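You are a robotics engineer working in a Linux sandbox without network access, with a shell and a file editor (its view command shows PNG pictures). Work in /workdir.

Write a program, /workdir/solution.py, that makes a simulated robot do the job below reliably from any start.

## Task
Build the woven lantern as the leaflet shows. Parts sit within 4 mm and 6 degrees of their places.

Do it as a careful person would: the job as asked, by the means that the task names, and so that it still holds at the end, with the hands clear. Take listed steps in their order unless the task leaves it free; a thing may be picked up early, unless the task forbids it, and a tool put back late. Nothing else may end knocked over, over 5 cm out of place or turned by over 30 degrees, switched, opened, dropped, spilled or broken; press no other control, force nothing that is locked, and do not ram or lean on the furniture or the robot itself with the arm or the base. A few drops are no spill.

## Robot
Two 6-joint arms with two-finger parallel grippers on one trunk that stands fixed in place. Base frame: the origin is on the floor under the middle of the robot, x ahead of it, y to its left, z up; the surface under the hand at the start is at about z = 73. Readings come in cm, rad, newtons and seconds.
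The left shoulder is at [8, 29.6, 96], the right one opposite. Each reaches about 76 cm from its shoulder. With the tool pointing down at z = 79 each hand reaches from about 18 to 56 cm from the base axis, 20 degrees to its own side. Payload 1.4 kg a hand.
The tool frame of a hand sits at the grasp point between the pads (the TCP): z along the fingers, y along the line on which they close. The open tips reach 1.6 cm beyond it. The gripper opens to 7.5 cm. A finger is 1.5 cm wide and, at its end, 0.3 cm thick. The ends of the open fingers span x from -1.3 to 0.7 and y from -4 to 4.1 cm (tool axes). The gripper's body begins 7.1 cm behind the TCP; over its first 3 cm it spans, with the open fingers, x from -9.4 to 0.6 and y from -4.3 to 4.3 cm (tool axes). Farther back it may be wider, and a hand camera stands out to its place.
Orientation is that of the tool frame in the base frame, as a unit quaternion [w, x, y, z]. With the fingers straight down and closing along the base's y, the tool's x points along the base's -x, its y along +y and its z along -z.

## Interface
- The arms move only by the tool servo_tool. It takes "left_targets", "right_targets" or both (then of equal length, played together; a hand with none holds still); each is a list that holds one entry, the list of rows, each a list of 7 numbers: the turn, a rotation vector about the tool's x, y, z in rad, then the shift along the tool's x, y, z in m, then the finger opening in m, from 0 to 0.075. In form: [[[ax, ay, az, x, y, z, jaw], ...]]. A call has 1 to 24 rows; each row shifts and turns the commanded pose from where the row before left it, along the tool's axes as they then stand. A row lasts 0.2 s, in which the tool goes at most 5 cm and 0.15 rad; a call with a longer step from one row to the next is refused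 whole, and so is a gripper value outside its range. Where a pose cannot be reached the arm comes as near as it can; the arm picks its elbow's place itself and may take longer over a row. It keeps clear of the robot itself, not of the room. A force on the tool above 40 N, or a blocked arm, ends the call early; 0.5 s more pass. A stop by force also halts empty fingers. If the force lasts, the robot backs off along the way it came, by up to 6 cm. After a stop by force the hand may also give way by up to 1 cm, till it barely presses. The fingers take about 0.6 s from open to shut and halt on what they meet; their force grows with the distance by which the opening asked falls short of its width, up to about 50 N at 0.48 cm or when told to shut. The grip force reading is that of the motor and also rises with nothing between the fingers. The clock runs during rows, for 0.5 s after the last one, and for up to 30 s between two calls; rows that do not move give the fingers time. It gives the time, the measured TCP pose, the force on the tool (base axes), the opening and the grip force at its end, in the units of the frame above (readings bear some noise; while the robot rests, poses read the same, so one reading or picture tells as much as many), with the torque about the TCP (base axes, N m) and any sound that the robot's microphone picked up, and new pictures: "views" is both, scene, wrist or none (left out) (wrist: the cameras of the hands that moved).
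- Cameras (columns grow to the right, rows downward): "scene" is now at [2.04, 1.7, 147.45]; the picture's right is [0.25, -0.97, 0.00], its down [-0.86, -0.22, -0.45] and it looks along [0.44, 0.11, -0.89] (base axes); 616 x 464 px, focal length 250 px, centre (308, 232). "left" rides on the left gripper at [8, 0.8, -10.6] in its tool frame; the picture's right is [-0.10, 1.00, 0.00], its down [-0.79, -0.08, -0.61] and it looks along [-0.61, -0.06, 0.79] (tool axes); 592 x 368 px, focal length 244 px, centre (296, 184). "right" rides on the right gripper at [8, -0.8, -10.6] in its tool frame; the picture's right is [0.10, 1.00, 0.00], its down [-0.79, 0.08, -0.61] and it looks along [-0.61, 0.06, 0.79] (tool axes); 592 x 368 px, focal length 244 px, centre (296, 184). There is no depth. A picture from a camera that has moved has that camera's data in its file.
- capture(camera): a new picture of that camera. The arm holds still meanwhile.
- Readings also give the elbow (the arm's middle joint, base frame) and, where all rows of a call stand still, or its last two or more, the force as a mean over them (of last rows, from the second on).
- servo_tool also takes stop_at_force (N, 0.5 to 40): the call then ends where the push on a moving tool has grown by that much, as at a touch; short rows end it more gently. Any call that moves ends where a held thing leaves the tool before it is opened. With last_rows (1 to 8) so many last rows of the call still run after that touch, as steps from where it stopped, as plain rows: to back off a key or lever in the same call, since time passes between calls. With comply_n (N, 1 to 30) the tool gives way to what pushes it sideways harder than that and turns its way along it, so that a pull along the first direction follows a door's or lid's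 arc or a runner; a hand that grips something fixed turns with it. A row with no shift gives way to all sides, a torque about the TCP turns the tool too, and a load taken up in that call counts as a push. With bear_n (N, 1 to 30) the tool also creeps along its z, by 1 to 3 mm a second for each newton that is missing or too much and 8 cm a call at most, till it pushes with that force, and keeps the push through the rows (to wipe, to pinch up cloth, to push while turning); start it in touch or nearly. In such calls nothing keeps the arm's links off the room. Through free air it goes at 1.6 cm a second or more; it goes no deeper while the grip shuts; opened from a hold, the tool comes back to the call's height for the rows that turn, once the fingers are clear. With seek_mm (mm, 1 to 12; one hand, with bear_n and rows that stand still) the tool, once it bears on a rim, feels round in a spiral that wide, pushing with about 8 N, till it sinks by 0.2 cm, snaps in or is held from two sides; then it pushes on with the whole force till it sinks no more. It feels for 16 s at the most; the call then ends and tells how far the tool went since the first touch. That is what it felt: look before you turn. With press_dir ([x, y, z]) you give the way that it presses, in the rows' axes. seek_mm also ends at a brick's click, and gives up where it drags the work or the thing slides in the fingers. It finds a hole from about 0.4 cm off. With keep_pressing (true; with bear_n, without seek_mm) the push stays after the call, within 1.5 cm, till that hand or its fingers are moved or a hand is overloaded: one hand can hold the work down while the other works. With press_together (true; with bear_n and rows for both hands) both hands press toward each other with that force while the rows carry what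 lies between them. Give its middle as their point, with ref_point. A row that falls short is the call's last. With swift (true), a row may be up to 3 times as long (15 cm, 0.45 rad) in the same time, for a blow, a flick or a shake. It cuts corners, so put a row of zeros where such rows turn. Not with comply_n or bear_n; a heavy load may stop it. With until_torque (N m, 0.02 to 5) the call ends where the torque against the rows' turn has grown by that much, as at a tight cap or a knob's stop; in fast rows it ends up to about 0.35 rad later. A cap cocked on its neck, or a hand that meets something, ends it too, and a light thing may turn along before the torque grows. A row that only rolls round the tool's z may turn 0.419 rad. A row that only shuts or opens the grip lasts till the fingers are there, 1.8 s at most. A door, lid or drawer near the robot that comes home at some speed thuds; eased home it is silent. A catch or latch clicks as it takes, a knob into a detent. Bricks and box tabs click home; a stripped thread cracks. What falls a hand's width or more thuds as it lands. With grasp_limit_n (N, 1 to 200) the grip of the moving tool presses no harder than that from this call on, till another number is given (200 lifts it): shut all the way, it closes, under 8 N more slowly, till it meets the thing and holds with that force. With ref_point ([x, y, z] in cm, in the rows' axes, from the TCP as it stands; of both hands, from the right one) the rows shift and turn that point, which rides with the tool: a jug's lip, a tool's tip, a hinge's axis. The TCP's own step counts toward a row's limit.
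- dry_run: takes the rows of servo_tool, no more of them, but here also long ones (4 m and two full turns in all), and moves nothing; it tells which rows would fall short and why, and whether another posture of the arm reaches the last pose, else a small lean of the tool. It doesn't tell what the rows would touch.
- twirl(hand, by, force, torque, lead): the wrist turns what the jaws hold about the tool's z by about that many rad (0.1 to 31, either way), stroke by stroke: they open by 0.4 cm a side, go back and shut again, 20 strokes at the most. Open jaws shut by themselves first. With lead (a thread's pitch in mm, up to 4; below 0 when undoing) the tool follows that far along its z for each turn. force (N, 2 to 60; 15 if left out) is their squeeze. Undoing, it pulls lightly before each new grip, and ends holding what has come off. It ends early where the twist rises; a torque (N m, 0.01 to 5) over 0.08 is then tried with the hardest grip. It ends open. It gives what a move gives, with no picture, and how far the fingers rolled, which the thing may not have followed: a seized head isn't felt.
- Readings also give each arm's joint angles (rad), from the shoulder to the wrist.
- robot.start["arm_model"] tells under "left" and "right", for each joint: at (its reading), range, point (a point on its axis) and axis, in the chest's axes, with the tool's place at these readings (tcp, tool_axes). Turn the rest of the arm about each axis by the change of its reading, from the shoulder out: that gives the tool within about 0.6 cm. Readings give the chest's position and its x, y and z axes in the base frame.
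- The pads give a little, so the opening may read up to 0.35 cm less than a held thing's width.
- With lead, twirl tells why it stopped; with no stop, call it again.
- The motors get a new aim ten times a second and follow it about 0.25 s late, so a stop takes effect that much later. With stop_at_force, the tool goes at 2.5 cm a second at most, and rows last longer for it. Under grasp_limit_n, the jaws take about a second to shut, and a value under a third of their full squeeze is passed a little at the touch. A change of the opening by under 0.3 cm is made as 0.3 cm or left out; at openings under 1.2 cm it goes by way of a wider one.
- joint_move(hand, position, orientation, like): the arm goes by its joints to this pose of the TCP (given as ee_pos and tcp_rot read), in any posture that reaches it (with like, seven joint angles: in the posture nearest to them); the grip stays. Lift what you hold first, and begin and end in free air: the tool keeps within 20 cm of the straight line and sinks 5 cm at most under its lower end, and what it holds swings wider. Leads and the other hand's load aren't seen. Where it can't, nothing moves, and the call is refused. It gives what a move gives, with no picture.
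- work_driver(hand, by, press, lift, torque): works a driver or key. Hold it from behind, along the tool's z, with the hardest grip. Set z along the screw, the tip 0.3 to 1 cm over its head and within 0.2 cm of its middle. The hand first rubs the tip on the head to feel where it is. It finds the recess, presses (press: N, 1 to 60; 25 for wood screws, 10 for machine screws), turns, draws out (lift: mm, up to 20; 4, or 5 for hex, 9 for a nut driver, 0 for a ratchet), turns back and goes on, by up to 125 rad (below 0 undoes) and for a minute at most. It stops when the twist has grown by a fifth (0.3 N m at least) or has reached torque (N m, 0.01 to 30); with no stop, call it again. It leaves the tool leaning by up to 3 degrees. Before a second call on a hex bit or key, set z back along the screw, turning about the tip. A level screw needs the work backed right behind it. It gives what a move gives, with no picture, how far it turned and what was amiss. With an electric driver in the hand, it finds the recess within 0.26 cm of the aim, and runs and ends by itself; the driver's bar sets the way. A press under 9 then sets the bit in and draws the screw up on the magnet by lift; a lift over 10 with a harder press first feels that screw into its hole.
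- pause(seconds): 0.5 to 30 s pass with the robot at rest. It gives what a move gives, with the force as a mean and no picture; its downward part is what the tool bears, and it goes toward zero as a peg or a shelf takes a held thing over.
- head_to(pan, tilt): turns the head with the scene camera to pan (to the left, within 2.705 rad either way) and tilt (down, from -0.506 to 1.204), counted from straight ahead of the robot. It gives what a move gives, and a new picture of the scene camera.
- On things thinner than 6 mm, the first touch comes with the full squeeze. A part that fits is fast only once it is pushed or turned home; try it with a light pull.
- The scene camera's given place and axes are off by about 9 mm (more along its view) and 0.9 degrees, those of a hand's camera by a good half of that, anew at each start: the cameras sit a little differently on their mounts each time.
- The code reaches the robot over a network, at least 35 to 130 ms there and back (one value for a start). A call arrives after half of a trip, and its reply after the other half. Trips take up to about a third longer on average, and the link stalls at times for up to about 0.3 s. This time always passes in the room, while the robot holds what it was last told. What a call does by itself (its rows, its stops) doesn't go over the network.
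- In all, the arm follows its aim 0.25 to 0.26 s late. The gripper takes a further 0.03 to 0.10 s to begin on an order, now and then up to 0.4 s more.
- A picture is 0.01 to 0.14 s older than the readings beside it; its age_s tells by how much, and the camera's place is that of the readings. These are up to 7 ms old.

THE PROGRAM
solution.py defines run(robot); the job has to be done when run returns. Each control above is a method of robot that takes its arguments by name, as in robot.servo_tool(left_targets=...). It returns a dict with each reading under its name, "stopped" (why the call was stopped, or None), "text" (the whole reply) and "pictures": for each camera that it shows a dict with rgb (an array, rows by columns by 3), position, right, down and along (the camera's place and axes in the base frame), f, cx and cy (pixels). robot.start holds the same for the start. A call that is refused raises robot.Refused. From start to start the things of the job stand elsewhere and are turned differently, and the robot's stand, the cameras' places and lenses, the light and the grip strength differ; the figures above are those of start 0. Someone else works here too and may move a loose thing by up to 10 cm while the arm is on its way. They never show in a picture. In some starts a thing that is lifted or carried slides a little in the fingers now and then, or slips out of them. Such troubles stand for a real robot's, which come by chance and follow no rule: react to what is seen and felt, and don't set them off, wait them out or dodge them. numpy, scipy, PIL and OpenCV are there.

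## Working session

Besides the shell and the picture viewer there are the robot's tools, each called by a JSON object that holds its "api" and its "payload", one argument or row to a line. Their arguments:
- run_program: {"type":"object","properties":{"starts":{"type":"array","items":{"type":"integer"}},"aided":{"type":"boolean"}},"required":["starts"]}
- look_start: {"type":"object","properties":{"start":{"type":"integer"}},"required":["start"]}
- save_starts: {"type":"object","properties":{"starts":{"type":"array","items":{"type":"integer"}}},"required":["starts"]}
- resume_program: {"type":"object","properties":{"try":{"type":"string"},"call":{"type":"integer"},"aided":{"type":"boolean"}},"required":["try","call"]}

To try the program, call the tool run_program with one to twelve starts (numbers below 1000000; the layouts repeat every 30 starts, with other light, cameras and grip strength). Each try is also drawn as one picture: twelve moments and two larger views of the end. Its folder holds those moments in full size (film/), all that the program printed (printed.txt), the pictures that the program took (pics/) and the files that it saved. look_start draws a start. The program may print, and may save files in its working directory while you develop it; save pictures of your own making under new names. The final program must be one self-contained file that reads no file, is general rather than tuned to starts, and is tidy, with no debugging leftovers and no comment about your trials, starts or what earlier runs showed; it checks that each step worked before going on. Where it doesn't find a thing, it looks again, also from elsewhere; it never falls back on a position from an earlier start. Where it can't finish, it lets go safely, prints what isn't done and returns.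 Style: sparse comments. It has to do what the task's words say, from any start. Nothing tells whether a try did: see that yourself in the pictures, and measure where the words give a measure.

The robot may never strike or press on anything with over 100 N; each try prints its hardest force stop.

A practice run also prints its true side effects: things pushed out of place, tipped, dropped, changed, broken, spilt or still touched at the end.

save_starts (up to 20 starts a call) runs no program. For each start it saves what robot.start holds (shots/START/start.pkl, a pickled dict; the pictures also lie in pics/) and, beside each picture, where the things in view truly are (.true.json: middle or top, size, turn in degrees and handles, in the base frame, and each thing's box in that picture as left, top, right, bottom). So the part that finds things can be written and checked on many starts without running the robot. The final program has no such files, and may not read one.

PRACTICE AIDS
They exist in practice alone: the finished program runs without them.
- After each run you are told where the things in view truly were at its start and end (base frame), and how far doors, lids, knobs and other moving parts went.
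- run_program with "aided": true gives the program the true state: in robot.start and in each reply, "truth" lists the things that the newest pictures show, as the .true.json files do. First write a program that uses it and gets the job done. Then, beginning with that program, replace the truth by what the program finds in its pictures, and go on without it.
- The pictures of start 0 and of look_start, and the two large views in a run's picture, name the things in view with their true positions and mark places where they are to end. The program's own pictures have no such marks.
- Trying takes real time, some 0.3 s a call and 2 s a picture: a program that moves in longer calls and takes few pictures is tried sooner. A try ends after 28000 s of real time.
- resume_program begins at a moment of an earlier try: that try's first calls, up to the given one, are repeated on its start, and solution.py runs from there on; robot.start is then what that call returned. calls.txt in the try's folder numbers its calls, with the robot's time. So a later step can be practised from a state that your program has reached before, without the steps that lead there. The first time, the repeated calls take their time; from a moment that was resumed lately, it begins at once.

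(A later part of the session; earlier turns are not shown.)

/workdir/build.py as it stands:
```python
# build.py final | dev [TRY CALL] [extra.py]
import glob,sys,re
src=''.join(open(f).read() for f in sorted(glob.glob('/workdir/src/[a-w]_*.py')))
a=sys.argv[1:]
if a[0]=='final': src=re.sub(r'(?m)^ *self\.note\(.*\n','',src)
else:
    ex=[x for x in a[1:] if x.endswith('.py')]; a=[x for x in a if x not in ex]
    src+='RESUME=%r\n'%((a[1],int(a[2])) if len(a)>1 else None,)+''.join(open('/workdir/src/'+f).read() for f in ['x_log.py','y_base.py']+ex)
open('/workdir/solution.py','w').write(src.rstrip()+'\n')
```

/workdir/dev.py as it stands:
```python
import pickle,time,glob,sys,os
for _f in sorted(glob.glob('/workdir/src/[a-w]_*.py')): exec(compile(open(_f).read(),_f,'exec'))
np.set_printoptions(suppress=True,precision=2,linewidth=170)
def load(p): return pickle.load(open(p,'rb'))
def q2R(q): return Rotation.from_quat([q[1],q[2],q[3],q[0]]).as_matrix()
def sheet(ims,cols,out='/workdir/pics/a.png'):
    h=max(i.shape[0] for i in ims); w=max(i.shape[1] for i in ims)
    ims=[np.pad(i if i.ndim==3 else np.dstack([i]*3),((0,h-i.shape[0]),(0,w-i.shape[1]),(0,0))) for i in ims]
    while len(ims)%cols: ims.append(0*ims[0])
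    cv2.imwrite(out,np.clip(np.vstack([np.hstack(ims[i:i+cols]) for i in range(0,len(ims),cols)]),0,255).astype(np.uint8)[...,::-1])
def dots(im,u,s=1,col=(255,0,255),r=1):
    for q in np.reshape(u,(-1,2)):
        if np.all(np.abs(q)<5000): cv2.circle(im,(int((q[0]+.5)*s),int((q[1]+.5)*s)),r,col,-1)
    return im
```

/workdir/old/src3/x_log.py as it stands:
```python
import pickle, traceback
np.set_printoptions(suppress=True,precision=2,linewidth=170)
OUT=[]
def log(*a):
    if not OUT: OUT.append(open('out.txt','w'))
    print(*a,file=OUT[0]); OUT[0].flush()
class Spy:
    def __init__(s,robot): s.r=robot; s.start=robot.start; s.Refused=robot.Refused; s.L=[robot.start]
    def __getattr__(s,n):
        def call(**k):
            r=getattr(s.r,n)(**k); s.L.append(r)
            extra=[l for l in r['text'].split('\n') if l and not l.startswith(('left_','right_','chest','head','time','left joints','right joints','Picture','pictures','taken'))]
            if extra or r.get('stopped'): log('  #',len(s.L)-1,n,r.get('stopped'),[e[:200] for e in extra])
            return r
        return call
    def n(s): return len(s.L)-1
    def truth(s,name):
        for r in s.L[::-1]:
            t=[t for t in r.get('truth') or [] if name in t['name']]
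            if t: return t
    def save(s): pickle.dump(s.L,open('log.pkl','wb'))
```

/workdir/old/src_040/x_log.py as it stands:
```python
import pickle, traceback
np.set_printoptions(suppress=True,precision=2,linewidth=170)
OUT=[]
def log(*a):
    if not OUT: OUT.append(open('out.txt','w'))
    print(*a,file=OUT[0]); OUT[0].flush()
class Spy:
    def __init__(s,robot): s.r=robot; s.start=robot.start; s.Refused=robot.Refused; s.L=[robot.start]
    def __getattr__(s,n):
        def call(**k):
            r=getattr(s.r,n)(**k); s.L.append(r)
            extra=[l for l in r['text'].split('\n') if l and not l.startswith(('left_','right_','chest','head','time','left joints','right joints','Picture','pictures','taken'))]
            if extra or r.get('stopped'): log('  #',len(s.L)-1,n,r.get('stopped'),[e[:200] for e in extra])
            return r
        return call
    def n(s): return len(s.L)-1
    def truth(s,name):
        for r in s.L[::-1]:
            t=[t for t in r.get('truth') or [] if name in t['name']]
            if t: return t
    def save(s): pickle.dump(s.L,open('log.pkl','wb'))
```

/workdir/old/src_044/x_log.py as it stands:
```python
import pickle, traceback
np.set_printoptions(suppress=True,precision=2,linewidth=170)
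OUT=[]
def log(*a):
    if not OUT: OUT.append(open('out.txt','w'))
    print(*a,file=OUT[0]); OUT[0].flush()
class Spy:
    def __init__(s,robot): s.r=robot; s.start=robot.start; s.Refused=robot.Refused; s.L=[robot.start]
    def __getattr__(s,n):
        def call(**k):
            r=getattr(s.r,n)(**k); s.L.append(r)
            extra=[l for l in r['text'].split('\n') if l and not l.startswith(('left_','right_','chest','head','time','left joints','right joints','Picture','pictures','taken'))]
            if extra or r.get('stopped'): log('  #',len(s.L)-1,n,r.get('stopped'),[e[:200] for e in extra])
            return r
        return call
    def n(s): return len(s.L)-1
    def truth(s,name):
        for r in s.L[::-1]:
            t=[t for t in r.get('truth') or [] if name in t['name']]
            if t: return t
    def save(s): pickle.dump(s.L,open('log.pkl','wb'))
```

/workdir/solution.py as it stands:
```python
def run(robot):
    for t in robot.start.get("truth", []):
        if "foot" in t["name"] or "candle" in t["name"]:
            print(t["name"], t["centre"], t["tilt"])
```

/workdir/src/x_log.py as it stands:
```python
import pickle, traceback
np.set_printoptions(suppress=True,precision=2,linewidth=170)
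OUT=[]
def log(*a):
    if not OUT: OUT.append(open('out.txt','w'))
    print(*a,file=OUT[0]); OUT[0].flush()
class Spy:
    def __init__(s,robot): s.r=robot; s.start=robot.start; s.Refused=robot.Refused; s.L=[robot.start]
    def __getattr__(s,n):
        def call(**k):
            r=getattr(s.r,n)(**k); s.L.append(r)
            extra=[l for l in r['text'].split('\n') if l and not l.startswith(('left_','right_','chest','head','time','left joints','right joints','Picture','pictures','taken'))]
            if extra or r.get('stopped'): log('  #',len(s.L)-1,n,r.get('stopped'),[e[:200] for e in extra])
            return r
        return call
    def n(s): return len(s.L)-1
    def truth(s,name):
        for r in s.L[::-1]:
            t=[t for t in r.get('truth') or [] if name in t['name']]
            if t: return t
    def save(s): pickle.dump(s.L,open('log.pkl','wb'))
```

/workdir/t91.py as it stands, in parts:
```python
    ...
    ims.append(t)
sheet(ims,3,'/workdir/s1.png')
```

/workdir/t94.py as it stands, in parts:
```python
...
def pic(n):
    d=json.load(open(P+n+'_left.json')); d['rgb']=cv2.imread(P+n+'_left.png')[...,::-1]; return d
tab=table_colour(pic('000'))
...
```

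```bash
cd /workdir; python3 build.py final; cp -r src old/src_051; cp solution.py old/solution_051.py; wc -l solution.py; python3 -m pyflakes solution.py 2>&1 | head; awk 'length>120' solution.py | wc -l; grep -nE "note|open\(|pickle|truth|traceback" solution.py; grep -n "#" solution.py; grep -n "def pick(" -A22 solution.py; python3 - <<'EOF'
import ast,re,collections
src=open('solution.py').read(); t=ast.parse(src)
words=collections.Counter(re.findall(r'[A-Za-z_]\w*',src))
for n in ast.walk(t):
    if isinstance(n,(ast.FunctionDef,ast.ClassDef)) and words[n.name]<2: print('unused',n.name)
    if isinstance(n,ast.FunctionDef):
        st={x.id for x in ast.walk(n) if isinstance(x,ast.Name) and isinstance(x.ctx,ast.Store)}
        ld={x.id for x in ast.walk(n) if isinstance(x,ast.Name) and isinstance(x.ctx,ast.Load)}
        if st-ld-{'_'}: print(n.name,st-ld)
for n in t.body:
    if isinstance(n,ast.Assign):
        for x in ast.walk(n.targets[0]):
            if isinstance(x,ast.Name) and words[x.id]<2: print('unused const',x.id)
import solution
EOF
```

```text
2007 solution.py
python3.13: No module named pyflakes
0
747:def in_the_open(P, eye, solids, past):
758:        seen = in_the_open(apply(foot, P + 0.3 * out), view.eye, screens, 0)
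774:        outer, inner = (in_the_open(seat[:3, 3] + P + 0.4 * off, view.eye, others, past) for past in (22, 0))
775:        outer &= in_the_open(seat[:3, 3] + P + 0.1 * off, view.eye, others, -1)
122:        self.range[2, 0] = 0.29  # just short of the stretched elbow
1520:                # The rib's reach is in doubt: a touch on the foot beside the hole tells it.
1743:    def pick(self, hand, name, tool):
1744-        wide, tight, _ = jaws_for(name)
1745-        hand.go(shifted(tool, way_off(tool)), jaw=wide, rest=1, picture=True)
1746-        view, shape, near = hand.view(NO_BALLS), SHAPES[name], self.at[name]
1747-        T, score = max(fit_part(view, shape, near), find_part(view, shape, near, 2), key=lambda fit: fit[1])
1748-        shift = offset(near, T)[3:]
1749-        if score < 0.28 or np.linalg.norm(shift) > 2:
1750-            raise Trouble(f"the {name} is not under the hand")
1751-        tool = shifted(tool, shift)
1752-        if np.linalg.norm(offset(hand.T, tool)[3:5]) > 0.4:
1753-            hand.glide(shifted(tool, 0.85 * way_off(tool)), step=1.5)
1754-        hand.glide(tool, step=1.5)
1755-        hand.settle(tool, 0.2)
1756-        hand.seize(tight)
1757-        hand.hold(name, inv(hand.T) @ T)
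1758-        del self.at[name]
1759-        self.furnish()
1760-        hand.rise(way_off(tool), rest=1, picture=True)
1761-        self.see_load(hand)
1762-
1763-    def see_load(self, hand):
1764-        held, quality = find_held_part(hand.own_view(NO_BALLS), SHAPES[hand.holds], hand.held)
1765-        if quality > 0.3:
unused run
```

{"api": "run_program", "payload": {
  "starts": [324,319,317,318,301,304,312,329,309,323,316,313],
  "aided": false
}}

```text
start 324: the program ran to its end; ended at 1346 s after 666 calls; force stops 0; side effects: none; picture: runs/051_start324/film.png
truly, at the start (base frame, cm): drilled lantern foot middle [49.1, 19.9, 74.5], turned 72.0 degrees; battery candle middle [33.0, 15.2, 76.3], turned 125.0 degrees; cane rib middle [45.5, 3.3, 82.5], turned 90.0 degrees; cane rib middle [45.5, -0.9, 82.5], turned 90.0 degrees; cane rib middle [45.5, -5.1, 82.5], turned 90.0 degrees; cane rib middle [45.5, -9.3, 82.5], turned 90.0 degrees; cane rib middle [50.5, 3.3, 82.5], turned 90.0 degrees; cane rib middle [50.5, -0.9, 82.5], turned 90.0 degrees; cane rib middle [50.5, -5.1, 82.5], turned 90.0 degrees; cane rib middle [50.5, -9.3, 82.5], turned 90.0 degrees; black lantern band middle [31.5, 60.9, 74.5], turned 89.0 degrees; wide openwork band middle [52.6, 43.2, 74.5], turned -109.0 degrees; striped lantern band middle [50.6, -21.9, 74.5], turned 21.0 degrees; narrow openwork band middle [52.3, 62.1, 74.5], turned -49.0 degrees; red lantern band middle [28.0, 34.4, 74.5], turned 17.0 degrees; black lantern crown middle [32.6, -22.0, 74.3], turned -87.0 degrees
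truly, at the end (base frame, cm): drilled lantern foot middle [49.1, 19.9, 74.5], turned 72.0 degrees; battery candle middle [49.2, 19.9, 78.5], turned 129.0 degrees; cane rib middle [53.1, 22.1, 82.5], turned 125.0 degrees; cane rib middle [47.2, 24.0, 82.5], turned -6.0 degrees; cane rib middle [51.4, 16.0, 82.5], turned 106.0 degrees; cane rib middle [47.9, 15.5, 82.5], turned 84.0 degrees; black lantern band middle [49.3, 19.9, 76.6], turned 24.0 degrees; wide openwork band middle [49.3, 19.9, 79.5], turned -140.0 degrees; striped lantern band middle [49.0, 20.0, 82.4], turned 60.0 degrees; narrow openwork band middle [49.2, 19.8, 85.3], turned -96.0 degrees; red lantern band middle [49.1, 19.8, 88.2], turned -52.0 degrees; black lantern crown middle [49.2, 19.9, 91.0], turned -33.0 degrees; cream inner hoop middle [31.8, -54.5, 73.7], turned -90.0 degrees
Trying again: the candle is not under the hand.
Trying again: the rib is not in the fingers.
The lantern is built.

start 319: the program ran to its end; ended at 1207 s after 585 calls; force stops 0; side effects: none; picture: runs/051_start319/film.png
truly, at the start (base frame, cm): drilled lantern foot middle [35.5, 19.0, 74.5], turned -119.0 degrees; battery candle middle [28.3, -16.9, 76.3], turned 166.0 degrees; cane rib middle [45.5, 3.3, 82.5], turned 90.0 degrees; cane rib middle [45.5, -0.9, 82.5], turned 90.0 degrees; cane rib middle [45.5, -5.1, 82.5], turned 90.0 degrees; cane rib middle [45.5, -9.3, 82.5], turned 90.0 degrees; cane rib middle [50.5, 3.3, 82.5], turned 90.0 degrees; cane rib middle [50.5, -0.9, 82.5], turned 90.0 degrees; cane rib middle [50.5, -5.1, 82.5], turned 90.0 degrees; cane rib middle [50.5, -9.3, 82.5], turned 90.0 degrees; wide openwork band middle [48.4, 38.9,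 74.5], turned -94.0 degrees; striped lantern band middle [46.1, -24.5, 74.5], turned 68.0 degrees; narrow openwork band middle [55.5, 63.6, 74.5], turned 170.0 degrees; red lantern band middle [32.2, 41.0, 74.5], turned -81.0 degrees; black lantern crown middle [28.8, -1.3, 74.3], turned -145.0 degrees; leaflet middle [72.1, 28.6, 86.3], turned -78.0 degrees
truly, at the end (base frame, cm): drilled lantern foot middle [35.5, 19.0, 74.5], turned -119.0 degrees; battery candle middle [35.5, 19.0, 78.5], turned -150.0 degrees; cane rib middle [39.4, 16.7, 82.5], turned 140.0 degrees; cane rib middle [39.9, 20.1, 82.5], turned 117.0 degrees; cane rib middle [36.6, 14.6, 82.5], turned 96.0 degrees; cane rib middle [34.1, 23.3, 82.5], turned -17.0 degrees; black lantern band middle [35.6, 18.9, 76.6], turned -167.0 degrees; wide openwork band middle [35.6, 18.8, 79.5], turned -129.0 degrees; striped lantern band middle [35.6, 18.9, 82.4], turned 101.0 degrees; narrow openwork band middle [35.6, 18.9, 85.3], turned 117.0 degrees; red lantern band middle [35.6, 18.8, 88.2], turned -140.0 degrees; black lantern crown middle [35.5, 18.8, 91.0], turned -111.0 degrees; cream inner hoop middle [31.8, -54.5, 73.7], turned -90.0 degrees
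Trying again: the narrow openwork band is not under the hand.
The lantern is built.

start 317: the program ran to its end; ended at 1184 s after 594 calls; force stops 0; side effects: none; picture: runs/051_start317/film.png
truly, at the start (base frame, cm): drilled lantern foot middle [42.9, 15.1, 74.5], turned -93.0 degrees; battery candle middle [24.1, 17.0, 76.3], turned 152.0 degrees; cane rib middle [40.5, -1.7, 82.5], turned 90.0 degrees; cane rib middle [40.5, -5.9, 82.5], turned 90.0 degrees; cane rib middle [40.5, -10.1, 82.5], turned 90.0 degrees; cane rib middle [40.5, -14.3, 82.5], turned 90.0 degrees; cane rib middle [45.5, -1.7, 82.5], turned 90.0 degrees; cane rib middle [45.5, -5.9, 82.5], turned 90.0 degrees; cane rib middle [45.5, -10.1, 82.5], turned 90.0 degrees; cane rib middle [45.5, -14.3, 82.5], turned 90.0 degrees; black lantern band middle [26.6, 53.8, 74.5], turned -90.0 degrees; wide openwork band middle [43.1, 42.3, 74.5], turned -173.0 degrees; striped lantern band middle [55.6, -22.8, 74.5], turned -101.0 degrees; narrow openwork band middle [60.3, 51.0, 74.5], turned 63.0 degrees; red lantern band middle [25.0, 37.2, 74.5], turned -59.0 degrees; black lantern crown middle [23.8, 6.2, 74.3], turned 64.0 degrees
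truly, at the end (base frame, cm): drilled lantern foot middle [42.9, 15.0, 74.5], turned -94.0 degrees; battery candle middle [42.9, 15.1, 78.5], turned -169.0 degrees; cane rib middle [45.9, 11.5, 82.5], turned 127.0 degrees; cane rib middle [42.8, 10.4, 82.5], turned 111.0 degrees; cane rib middle [43.3, 19.6, 82.5], turned 98.0 degrees; cane rib middle [39.8, 18.4, 82.5], turned -60.0 degrees; black lantern band middle [42.8, 15.0, 76.6], turned -162.0 degrees; wide openwork band middle [42.9, 15.0, 79.5], turned 142.0 degrees; striped lantern band middle [43.0, 15.0, 82.4], turned 18.0 degrees; narrow openwork band middle [42.9, 15.1, 85.3], turned 21.0 degrees; red lantern band middle [42.8, 15.1, 88.2], turned -138.0 degrees; black lantern crown middle [42.9, 14.8, 91.0], turned 138.0 degrees; cream inner hoop middle [26.8, -59.5, 73.7], turned -90.0 degrees; black outer hoop middle [46.2, -51.5, 73.7], turned -90.0 degrees
The lantern is built.

start 318: the program ran to its end; ended at 1280 s after 630 calls; force stops 0; side effects: none; picture: runs/051_start318/film.png
truly, at the start (base frame, cm): drilled lantern foot middle [51.5, 15.6, 74.5], turned 2.0 degrees; battery candle middle [29.5, -4.9, 76.3], turned -62.0 degrees; cane rib middle [45.5, -1.7, 82.5], turned 90.0 degrees; cane rib middle [45.5, -5.9, 82.5], turned 90.0 degrees; cane rib middle [45.5, -10.1, 82.5], turned 90.0 degrees; cane rib middle [45.5, -14.3, 82.5], turned 90.0 degrees; cane rib middle [50.5, -1.7, 82.5], turned 90.0 degrees; cane rib middle [50.5, -5.9, 82.5], turned 90.0 degrees; cane rib middle [50.5, -10.1, 82.5], turned 90.0 degrees; cane rib middle [50.5, -14.3, 82.5], turned 90.0 degrees; black lantern band middle [33.5, 58.1, 74.5], turned 99.0 degrees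; wide openwork band middle [51.9, 38.6, 74.5], turned -103.0 degrees; striped lantern band middle [40.3, -29.5, 74.5], turned -30.0 degrees; narrow openwork band middle [53.7, 55.3, 74.5], turned -106.0 degrees; red lantern band middle [30.6, 35.0, 74.5], turned -89.0 degrees; black lantern crown middle [34.1, 16.6, 74.3], turned -86.0 degrees
truly, at the end (base frame, cm): drilled lantern foot middle [51.5, 15.6, 74.5], turned 2.0 degrees; battery candle middle [51.6, 15.6, 78.5], turned -24.0 degrees; cane rib middle [51.8, 11.0, 82.5], turned -97.0 degrees; cane rib middle [54.7, 18.8, 82.5], turned -76.0 degrees; cane rib middle [54.8, 12.4, 82.5], turned -75.0 degrees; cane rib middle [48.0, 18.6, 82.5], turned -62.0 degrees; cane rib middle [51.3, 20.1, 82.5], turned -99.0 degrees; black lantern band middle [51.5, 15.7, 76.6], turned 38.0 degrees; wide openwork band middle [51.6, 15.5, 79.5], turned -130.0 degrees; striped lantern band middle [51.6, 15.7, 82.4], turned 42.0 degrees; narrow openwork band middle [51.7, 15.4, 85.3], turned -154.0 degrees; red lantern band middle [51.5, 15.6, 88.2], turned -128.0 degrees; black lantern crown middle [51.5, 15.6, 91.0], turned -83.0 degrees; cream inner hoop middle [31.8, -59.5, 73.7], turned -90.0 degrees
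The lantern is built.

start 301: the program ran to its end; ended at 1136 s after 546 calls; force stops 0; side effects: none; picture: runs/051_start301/film.png
truly, at the start (base frame, cm): drilled lantern foot middle [32.6, 18.0, 74.5], turned 102.0 degrees; battery candle middle [60.2, -5.9, 76.3], turned -19.0 degrees; cane rib middle [45.5, -1.7, 82.5], turned 90.0 degrees; cane rib middle [45.5, -5.9, 82.5], turned 90.0 degrees; cane rib middle [45.5, -10.1, 82.5], turned 90.0 degrees; cane rib middle [45.5, -14.3, 82.5], turned 90.0 degrees; cane rib middle [50.5, -1.7, 82.5], turned 90.0 degrees; cane rib middle [50.5, -5.9, 82.5], turned 90.0 degrees; cane rib middle [50.5, -10.1, 82.5], turned 90.0 degrees; cane rib middle [50.5, -14.3, 82.5], turned 90.0 degrees; black lantern band middle [30.9, 56.0, 74.5], turned 62.0 degrees; wide openwork band middle [46.7, 36.7, 74.5], turned -89.0 degrees; striped lantern band middle [32.7, -8.8, 74.5], turned -103.0 degrees; narrow openwork band middle [49.7, 57.6, 74.5], turned -85.0 degrees; red lantern band middle [31.2, 36.7, 74.5], turned -165.0 degrees; black lantern crown middle [53.0, -25.8, 74.3], turned 101.0 degrees
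truly, at the end (base frame, cm): drilled lantern foot middle [32.8, 17.9, 74.5], turned 102.0 degrees; battery candle middle [32.8, 17.9, 78.5], turned 12.0 degrees; cane rib middle [36.6, 15.5, 82.5], turned 136.0 degrees; cane rib middle [33.7, 13.5, 82.5], turned -44.0 degrees; cane rib middle [28.9, 20.3, 82.5], turned -22.0 degrees; cane rib middle [31.8, 22.3, 82.5], turned -22.0 degrees; black lantern band middle [32.9, 18.0, 76.6], turned -10.0 degrees; wide openwork band middle [32.7, 17.8, 79.5], turned -124.0 degrees; striped lantern band middle [32.9, 17.7, 82.4], turned -74.0 degrees; narrow openwork band middle [32.7, 18.0, 85.3], turned -144.0 degrees; red lantern band middle [32.8, 18.0, 88.2], turned 158.0 degrees; black lantern crown middle [32.8, 17.9, 91.0], turned 171.0 degrees; cream inner hoop middle [31.8, -59.5, 73.7], turned -90.0 degrees
The lantern is built.

start 304: the program ran to its end; ended at 1300 s after 606 calls; force stops 0; side effects: none; picture: runs/051_start304/film.png
truly, at the start (base frame, cm): drilled lantern foot middle [43.9, 13.6, 74.5], turned 177.0 degrees; battery candle middle [64.5, -13.1, 76.3], turned 53.0 degrees; cane rib middle [45.5, -6.7, 82.5], turned 90.0 degrees; cane rib middle [45.5, -10.9, 82.5], turned 90.0 degrees; cane rib middle [45.5, -15.1, 82.5], turned 90.0 degrees; cane rib middle [45.5, -19.3, 82.5], turned 90.0 degrees; cane rib middle [50.5, -6.7, 82.5], turned 90.0 degrees; cane rib middle [50.5, -10.9, 82.5], turned 90.0 degrees; cane rib middle [50.5, -15.1, 82.5], turned 90.0 degrees; cane rib middle [50.5, -19.3, 82.5], turned 90.0 degrees; black lantern band middle [37.0, 52.9, 74.5], turned 107.0 degrees; wide openwork band middle [49.0, 33.3, 74.5], turned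 -62.0 degrees; striped lantern band middle [34.9, -34.2, 74.5], turned 117.0 degrees; narrow openwork band middle [67.1, 49.8, 74.5], turned -167.0 degrees; red lantern band middle [27.5, 24.6, 74.5], turned -100.0 degrees; black lantern crown middle [27.8, 5.7, 74.3], turned -160.0 degrees
truly, at the end (base frame, cm): drilled lantern foot middle [43.9, 13.6, 74.5], turned 177.0 degrees; battery candle middle [44.0, 13.5, 78.5], turned 126.0 degrees; cane rib middle [43.5, 9.0, 82.5], turned -88.0 degrees; cane rib middle [46.9, 10.2, 82.5], turned -83.0 degrees; cane rib middle [40.8, 16.9, 82.5], turned -60.0 degrees; cane rib middle [44.2, 18.1, 82.5], turned -51.0 degrees; black lantern band middle [43.8, 13.5, 76.6], turned 48.0 degrees; wide openwork band middle [44.0, 13.6, 79.5], turned -89.0 degrees; striped lantern band middle [44.0, 13.6, 82.4], turned -164.0 degrees; narrow openwork band middle [44.0, 13.5, 85.3], turned 151.0 degrees; red lantern band middle [43.7, 13.5, 88.2], turned -164.0 degrees; black lantern crown middle [43.9, 13.5, 91.0], turned -124.0 degrees; cream inner hoop middle [31.8, -64.5, 73.7], turned -90.0 degrees
The lantern is built.

start 312: the program ran to its end; ended at 1554 s after 846 calls; force stops 0; side effects: none; picture: runs/051_start312/film.png
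truly, at the start (base frame, cm): drilled lantern foot middle [46.7, 11.3, 74.5], turned -137.0 degrees; battery candle middle [65.9, -12.2, 76.3], turned -57.0 degrees; cane rib middle [45.5, -1.7, 82.5], turned 90.0 degrees; cane rib middle [45.5, -5.9, 82.5], turned 90.0 degrees; cane rib middle [45.5, -10.1, 82.5], turned 90.0 degrees; cane rib middle [45.5, -14.3, 82.5], turned 90.0 degrees; cane rib middle [50.5, -1.7, 82.5], turned 90.0 degrees; cane rib middle [50.5, -5.9, 82.5], turned 90.0 degrees; cane rib middle [50.5, -10.1, 82.5], turned 90.0 degrees; cane rib middle [50.5, -14.3, 82.5], turned 90.0 degrees; black lantern band middle [32.2, 58.3, 74.5], turned -41.0 degrees; wide openwork band middle [53.8, 33.6, 74.5], turned 3.0 degrees; striped lantern band middle [31.6, -28.1, 74.5], turned -141.0 degrees; narrow openwork band middle [60.4, 55.9, 74.5], turned 59.0 degrees; red lantern band middle [35.3, 35.9, 74.5], turned -11.0 degrees; black lantern crown middle [29.3, -7.7, 74.3], turned -68.0 degrees
truly, at the end (base frame, cm): drilled lantern foot middle [46.7, 11.3, 74.5], turned -137.0 degrees; battery candle middle [46.8, 11.3, 78.5], turned -14.0 degrees; cane rib middle [49.7, 7.8, 82.5], turned 144.0 degrees; cane rib middle [46.7, 15.9, 82.5], turned -63.0 degrees; cane rib middle [46.5, 6.8, 82.5], turned -126.0 degrees; cane rib middle [43.4, 14.4, 82.5], turned -149.0 degrees; black lantern band middle [46.8, 11.2, 76.6], turned -111.0 degrees; wide openwork band middle [46.8, 11.3, 79.5], turned -26.0 degrees; striped lantern band middle [46.9, 11.3, 82.4], turned -113.0 degrees; narrow openwork band middle [46.8, 11.2, 85.3], turned 6.0 degrees; red lantern band middle [46.7, 11.1, 88.2], turned -54.0 degrees; black lantern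 crown middle [46.7, 11.2, 91.0], turned -36.0 degrees; cream inner hoop middle [31.8, -59.5, 73.7], turned -90.0 degrees
Trying again: the narrow openwork band is not under the hand.
Not finished: all parts are on, but 1 ribs stand askew.

start 329: the program ran to its end; ended at 1139 s after 656 calls; force stops 0; side effects: none; picture: runs/051_start329/film.png
truly, at the start (base frame, cm): drilled lantern foot middle [44.3, 16.9, 74.5], turned -50.0 degrees; battery candle middle [28.8, 23.5, 76.3], turned -90.0 degrees; cane rib middle [40.5, 3.3, 82.5], turned 90.0 degrees; cane rib middle [40.5, -0.9, 82.5], turned 90.0 degrees; cane rib middle [40.5, -5.1, 82.5], turned 90.0 degrees; cane rib middle [40.5, -9.3, 82.5], turned 90.0 degrees; cane rib middle [45.5, 3.3, 82.5], turned 90.0 degrees; cane rib middle [45.5, -0.9, 82.5], turned 90.0 degrees; cane rib middle [45.5, -5.1, 82.5], turned 90.0 degrees; cane rib middle [45.5, -9.3, 82.5], turned 90.0 degrees; black lantern band middle [27.6, 56.4, 74.5], turned -114.0 degrees; wide openwork band middle [43.4, 37.4, 74.5], turned -8.0 degrees; striped lantern band middle [30.3, -25.5, 74.5], turned 170.0 degrees; narrow openwork band middle [53.2, 58.8, 74.5], turned -99.0 degrees; red lantern band middle [26.0, 38.1, 74.5], turned 171.0 degrees; black lantern crown middle [66.5, -5.7, 74.3], turned 86.0 degrees
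truly, at the end (base frame, cm): drilled lantern foot middle [44.3, 16.9, 74.5], turned -50.0 degrees; battery candle middle [44.4, 16.9, 78.5], turned -91.0 degrees; cane rib middle [48.8, 16.3, 82.5], turned 96.0 degrees; cane rib middle [47.2, 13.3, 82.5], turned 128.0 degrees; cane rib middle [43.9, 12.4, 82.5], turned 96.0 degrees; cane rib middle [44.6, 21.4, 82.5], turned 141.0 degrees; cane rib middle [41.4, 20.4, 82.5], turned 118.0 degrees; black lantern band middle [44.2, 16.9, 76.6], turned 175.0 degrees; wide openwork band middle [44.5, 16.9, 79.5], turned -39.0 degrees; striped lantern band middle [44.4, 17.0, 82.4], turned -136.0 degrees; narrow openwork band middle [44.5, 16.9, 85.3], turned -148.0 degrees; red lantern band middle [44.4, 16.9, 88.2], turned 95.0 degrees; black lantern crown middle [44.3, 16.8, 91.0], turned 168.0 degrees; cream inner hoop middle [26.8, -54.5, 73.7], turned -90.0 degrees; red-rayed woven tray middle [39.0, -75.0, 76.1], turned -90.0 degrees
Trying again: the sightings do not agree.
The lantern is built.

start 309: the program ran to its end; ended at 1237 s after 603 calls; force stops 0; side effects: none; picture: runs/051_start309/film.png
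truly, at the start (base frame, cm): drilled lantern foot middle [40.4, 9.0, 74.5], turned 146.0 degrees; battery candle middle [56.8, 7.9, 76.3], turned 154.0 degrees; cane rib middle [45.5, -6.7, 82.5], turned 90.0 degrees; cane rib middle [45.5, -10.9, 82.5], turned 90.0 degrees; cane rib middle [45.5, -15.1, 82.5], turned 90.0 degrees; cane rib middle [45.5, -19.3, 82.5], turned 90.0 degrees; cane rib middle [50.5, -6.7, 82.5], turned 90.0 degrees; cane rib middle [50.5, -10.9, 82.5], turned 90.0 degrees; cane rib middle [50.5, -15.1, 82.5], turned 90.0 degrees; cane rib middle [50.5, -19.3, 82.5], turned 90.0 degrees; black lantern band middle [34.3, 49.8, 74.5], turned 80.0 degrees; wide openwork band middle [47.2, 31.4, 74.5], turned -15.0 degrees; striped lantern band middle [37.1, -35.2, 74.5], turned 8.0 degrees; narrow openwork band middle [57.5, 49.2, 74.5], turned -149.0 degrees; red lantern band middle [29.0, 30.9, 74.5], turned -161.0 degrees; black lantern crown middle [30.8, -12.4, 74.3], turned 168.0 degrees
truly, at the end (base frame, cm): drilled lantern foot middle [40.5, 9.0, 74.5], turned 146.0 degrees; battery candle middle [40.5, 9.0, 78.5], turned 145.0 degrees; cane rib middle [44.2, 6.5, 82.5], turned 67.0 degrees; cane rib middle [41.3, 4.5, 82.5], turned -152.0 degrees; cane rib middle [45.0, 9.8, 82.5], turned -138.0 degrees; cane rib middle [39.6, 13.5, 82.5], turned -136.0 degrees; cane rib middle [38.0, 5.2, 82.5], turned 179.0 degrees; black lantern band middle [40.5, 9.0, 76.6], turned 12.0 degrees; wide openwork band middle [40.5, 8.9, 79.5], turned -49.0 degrees; striped lantern band middle [40.5, 8.9, 82.4], turned 20.0 degrees; narrow openwork band middle [40.5, 8.9, 85.3], turned 158.0 degrees; red lantern band middle [40.5, 8.9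, 88.2], turned 160.0 degrees; black lantern crown middle [40.6, 8.9, 91.0], turned -165.0 degrees; cream inner hoop middle [31.8, -64.5, 73.7], turned -90.0 degrees
The lantern is built.

start 323: the program ran to its end; ended at 1518 s after 696 calls; force stops 0; side effects: none; picture: runs/051_start323/film.png
truly, at the start (base frame, cm): drilled lantern foot middle [51.6, 8.2, 74.5], turned 4.0 degrees; battery candle middle [38.4, 2.6, 76.3], turned -150.0 degrees; cane rib middle [45.5, -11.7, 82.5], turned 90.0 degrees; cane rib middle [45.5, -15.9, 82.5], turned 90.0 degrees; cane rib middle [45.5, -20.1, 82.5], turned 90.0 degrees; cane rib middle [45.5, -24.3, 82.5], turned 90.0 degrees; cane rib middle [50.5, -11.7, 82.5], turned 90.0 degrees; cane rib middle [50.5, -15.9, 82.5], turned 90.0 degrees; cane rib middle [50.5, -20.1, 82.5], turned 90.0 degrees; cane rib middle [50.5, -24.3, 82.5], turned 90.0 degrees; black lantern band middle [32.3, 44.6, 74.5], turned 178.0 degrees; wide openwork band middle [55.3, 26.9, 74.5], turned -86.0 degrees; striped lantern band middle [40.5, -39.8, 74.5], turned -70.0 degrees; narrow openwork band middle [55.6, 44.4, 74.5], turned 178.0 degrees; red lantern band middle [31.2, 14.3, 74.5], turned -60.0 degrees; black lantern crown middle [32.7, -8.2, 74.3], turned -58.0 degrees
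truly, at the end (base frame, cm): drilled lantern foot middle [51.6, 8.2, 74.5], turned 4.0 degrees; battery candle middle [51.7, 8.2, 78.5], turned -106.0 degrees; cane rib middle [52.0, 3.7, 82.5], turned -98.0 degrees; cane rib middle [56.2, 8.6, 82.5], turned -107.0 degrees; cane rib middle [55.1, 5.3, 82.5], turned -75.0 degrees; cane rib middle [48.2, 11.2, 82.5], turned -59.0 degrees; cane rib middle [51.4, 12.8, 82.5], turned -120.0 degrees; black lantern band middle [51.6, 8.1, 76.6], turned 132.0 degrees; wide openwork band middle [51.7, 8.0, 79.5], turned -108.0 degrees; striped lantern band middle [51.8, 8.2, 82.4], turned 50.0 degrees; narrow openwork band middle [51.7, 8.1, 85.3], turned 133.0 degrees; red lantern band middle [51.6, 8.4, 88.2], turned -54.0 degrees; black lantern crown middle [51.5, 8.0, 91.0], turned -30.0 degrees; cream inner hoop middle [31.8, -69.5, 73.7], turned -90.0 degrees; cream bead middle [35.5, 81.0, 74.7], turned 90.0 degrees
The lantern is built.

start 316: the program ran to its end; ended at 1313 s after 694 calls; force stops 0; side effects: none; picture: runs/051_start316/film.png
truly, at the start (base frame, cm): drilled lantern foot middle [27.3, 14.3, 74.5], turned 11.0 degrees; battery candle middle [47.5, 3.2, 76.3], turned 95.0 degrees; cane rib middle [40.5, -6.7, 82.5], turned 90.0 degrees; cane rib middle [40.5, -10.9, 82.5], turned 90.0 degrees; cane rib middle [40.5, -15.1, 82.5], turned 90.0 degrees; cane rib middle [40.5, -19.3, 82.5], turned 90.0 degrees; cane rib middle [45.5, -6.7, 82.5], turned 90.0 degrees; cane rib middle [45.5, -10.9, 82.5], turned 90.0 degrees; cane rib middle [45.5, -15.1, 82.5], turned 90.0 degrees; cane rib middle [45.5, -19.3, 82.5], turned 90.0 degrees; black lantern band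 middle [30.7, 46.7, 74.5], turned 98.0 degrees; wide openwork band middle [47.9, 20.4, 74.5], turned -82.0 degrees; striped lantern band middle [25.8, -22.4, 74.5], turned 110.0 degrees; narrow openwork band middle [52.6, 46.1, 74.5], turned 171.0 degrees; red lantern band middle [30.3, 30.8, 74.5], turned -95.0 degrees; black lantern crown middle [25.1, -1.6, 74.3], turned -2.0 degrees
truly, at the end (base frame, cm): drilled lantern foot middle [27.3, 14.3, 74.5], turned 11.0 degrees; battery candle middle [27.4, 14.3, 78.5], turned 69.0 degrees; cane rib middle [31.0, 11.6, 82.5], turned 67.0 degrees; cane rib middle [28.2, 9.8, 82.5], turned 112.0 degrees; cane rib middle [31.8, 15.3, 82.5], turned 96.0 degrees; cane rib middle [26.4, 18.7, 82.5], turned -91.0 degrees; black lantern band middle [27.2, 14.4, 76.6], turned 28.0 degrees; wide openwork band middle [27.2, 14.3, 79.5], turned -107.0 degrees; striped lantern band middle [27.4, 14.3, 82.4], turned 144.0 degrees; narrow openwork band middle [27.4, 14.3, 85.3], turned 114.0 degrees; red lantern band middle [27.3, 14.2, 88.2], turned -164.0 degrees; black lantern crown middle [27.4, 14.1, 91.0], turned 13.0 degrees; cream inner hoop middle [26.8, -64.5, 73.7], turned -90.0 degrees; black outer hoop middle [46.2, -56.5, 73.7], turned -90.0 degrees
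The lantern is built.

start 313: the program ran to its end; ended at 1272 s after 655 calls; force stops 0; side effects: none; picture: runs/051_start313/film.png
truly, at the start (base frame, cm): drilled lantern foot middle [46.6, 19.1, 74.5], turned -96.0 degrees; battery candle middle [38.8, 4.6, 76.3], turned -16.0 degrees; cane rib middle [45.5, -1.7, 82.5], turned 90.0 degrees; cane rib middle [45.5, -5.9, 82.5], turned 90.0 degrees; cane rib middle [45.5, -10.1, 82.5], turned 90.0 degrees; cane rib middle [45.5, -14.3, 82.5], turned 90.0 degrees; cane rib middle [50.5, -1.7, 82.5], turned 90.0 degrees; cane rib middle [50.5, -5.9, 82.5], turned 90.0 degrees; cane rib middle [50.5, -10.1, 82.5], turned 90.0 degrees; cane rib middle [50.5, -14.3, 82.5], turned 90.0 degrees; black lantern band middle [32.1, 56.4, 74.5], turned -103.0 degrees; wide openwork band middle [51.3, 37.0, 74.5], turned -94.0 degrees; striped lantern band middle [31.1, -29.9, 74.5], turned -76.0 degrees; narrow openwork band middle [54.8, 57.7, 74.5], turned 150.0 degrees; red lantern band middle [35.6, 37.7, 74.5], turned -154.0 degrees; black lantern crown middle [27.8, -5.4, 74.3], turned 19.0 degrees
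truly, at the end (base frame, cm): drilled lantern foot middle [46.7, 19.1, 74.5], turned -96.0 degrees; battery candle middle [46.7, 19.1, 78.5], turned 7.0 degrees; cane rib middle [46.2, 14.5, 82.5], turned -17.0 degrees; cane rib middle [49.4, 15.5, 82.5], turned 6.0 degrees; cane rib middle [43.9, 22.6, 82.5], turned 6.0 degrees; black lantern band middle [46.5, 19.2, 76.6], turned -162.0 degrees; wide openwork band middle [46.6, 19.0, 79.5], turned -117.0 degrees; striped lantern band middle [46.6, 19.2, 82.4], turned -4.0 degrees; narrow openwork band middle [46.6, 19.2, 85.3], turned 109.0 degrees; red lantern band middle [46.7, 19.2, 88.2], turned 180.0 degrees; black lantern crown middle [46.7, 19.1, 91.0], turned 64.0 degrees; cream inner hoop middle [31.8, -59.5, 73.7], turned -90.0 degrees
The lantern is built.
```

```bash
cd /workdir; ls runs/051_start312/pics/*.png | tail -32 | xargs -n1 basename | tr '\n' ' '; grep -n "def find_rib_tops" -A36 src/c_view*.py | cut -d- -f3- | cut -c1-140
```

```text
543_left.png 547_left.png 549_left.png 559_left.png 560_left.png 568_left.png 569_left.png 570_left.png 571_left.png 576_left.png 578_left.png 588_left.png 589_left.png 596_left.png 597_left.png 598_left.png 682_left.png 731_left.png 771_left.png 798_left.png 825_left.png 839_left.png 856_left.png 871_left.png 872_left.png 873_left.png 879_left.png 880_left.png 890_left.png 891_left.png 900_left.png 901_left.png src/c_view4.py:53:def find_rib_tops(view, foot, holes, expected):
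    """In a picture from right above: the tops of the ribs that stand in these holes of the foot."""
    image = np.log(view.rgb[..., 1] + 30)
    spots = spots_in(-4, 4, -4, 4, 0.04) * [1, 1, 0]
    spots = spots[np.abs(np.linalg.norm(spots, axis=1) - 2.8) < 1]
    middle, outs = np.r_[foot[:2, 3], RIB_TOP], around(8)[holes] @ foot[:3, :3].T
    image = np.maximum(image, np.nanpercentile(view.look(image, middle + spots), 30)) + 0.3 * cane_on_wood(view)
    inside, outside = (np.sort(view.look(image, middle + spots[:, None] + r * around(24))) for r in (0.3, 0.5))
    score, tops = np.nan_to_num(inside[:, :12].mean(1) - outside[:, :16].mean(1)), np.zeros((0, 3))
    least = max(0.28, 0.3 * score.max())
    while score.max() > least and len(tops) < len(holes):
        top = spots[score.argmax()]
        if np.max(outs @ unit(top)) > np.cos(0.5):
            tops = np.vstack([tops, top])
        score[np.linalg.norm(spots - top, axis=1) < 0.7] = 0
    match = outs @ unit(tops).T + 0.1 * np.isin(holes, list(expected))[:, None]
    pairs = zip(*linear_sum_assignment(match, maximize=True))
    return {int(holes[i]): middle + tops[k] for i, k in pairs if outs[i] @ unit(tops[k]) > np.cos(0.55)}
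```

```bash
cd /workdir; cat > t95.py <<'EOF'
from dev import *
import json
P='runs/051_start312/pics/'
def pic(n):
    d=json.load(open(P+n+'_left.json')); d['rgb']=cv2.imread(P+n+'_left.png')[...,::-1]; return d
ims=[]
for n in '598 682 731 771 798 825 839 856 871'.split():
    p=pic(n); a=cv2.resize(np.ascontiguousarray(p['rgb'][10:190,215:395]),None,fx=2.4,fy=2.4,interpolation=cv2.INTER_CUBIC)
    cv2.putText(a,n,(5,22),0,0.8,(255,255,0),2); ims.append(a)
sheet(ims,3,'/workdir/s1.png')
EOF
python3 t95.py
```

```text
(no output)
```

View /workdir/s1.png

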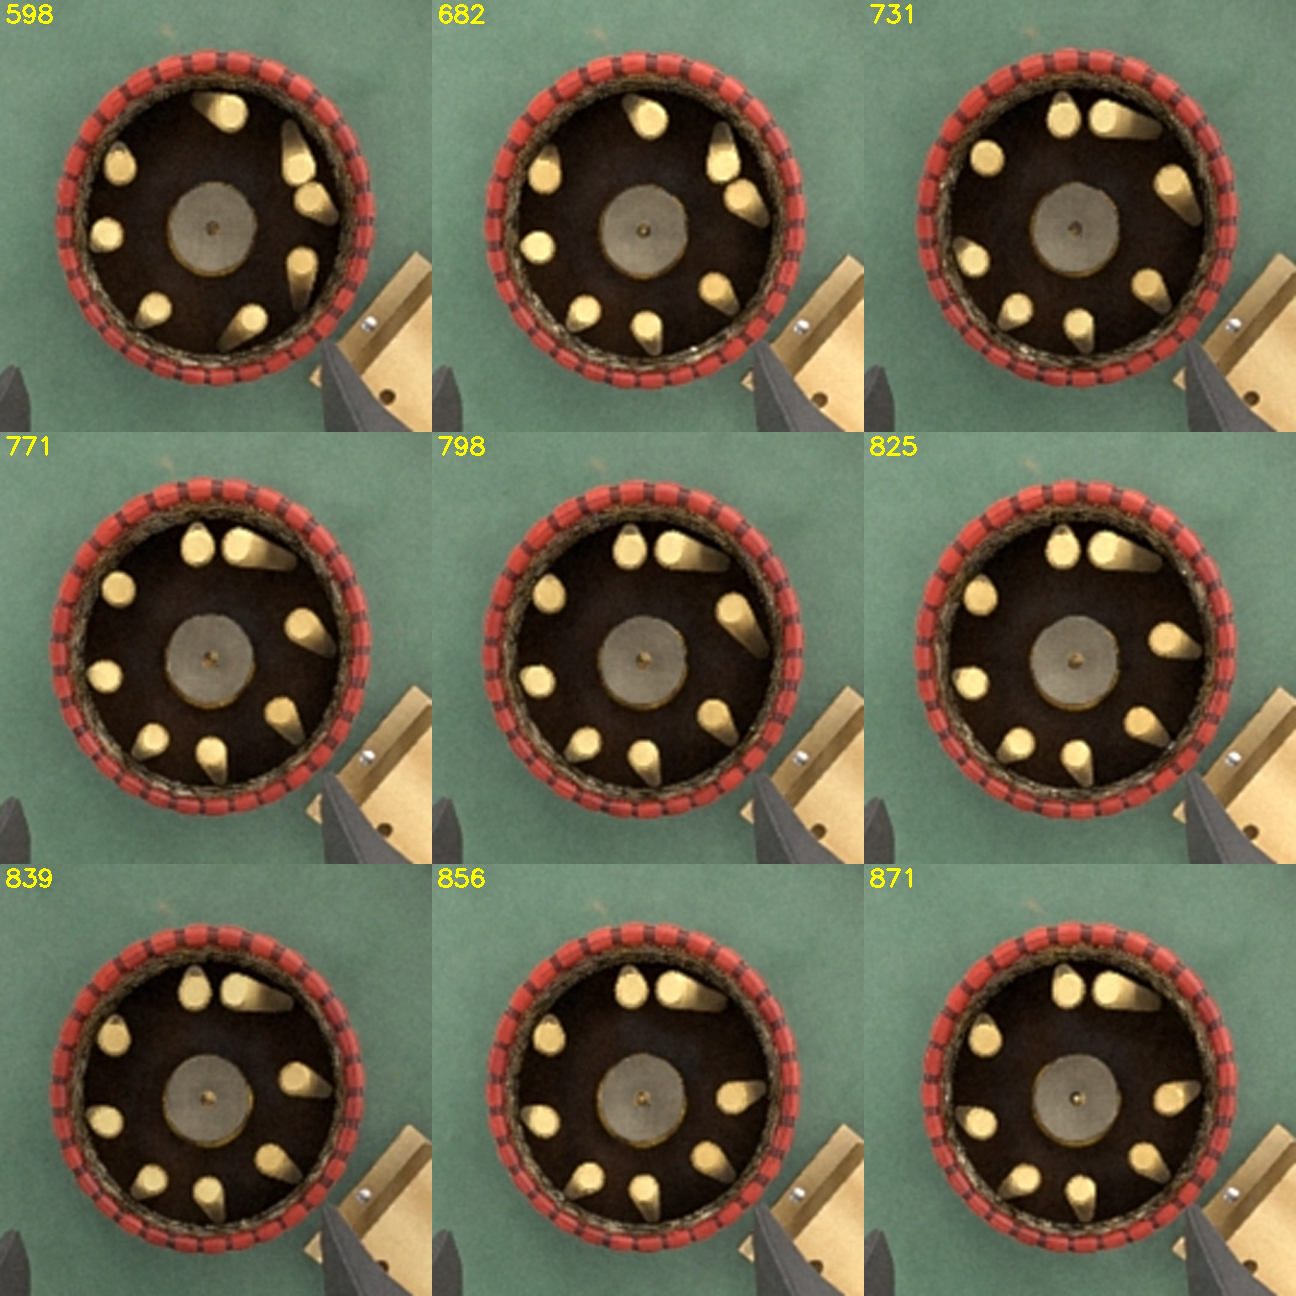

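{"api": "save_starts", "payload": {
  "starts": [312]
}}

```text
shots/312: start.pkl, pics/000_scene.true.json, pics/000_right.true.json, pics/000_left.true.json
```

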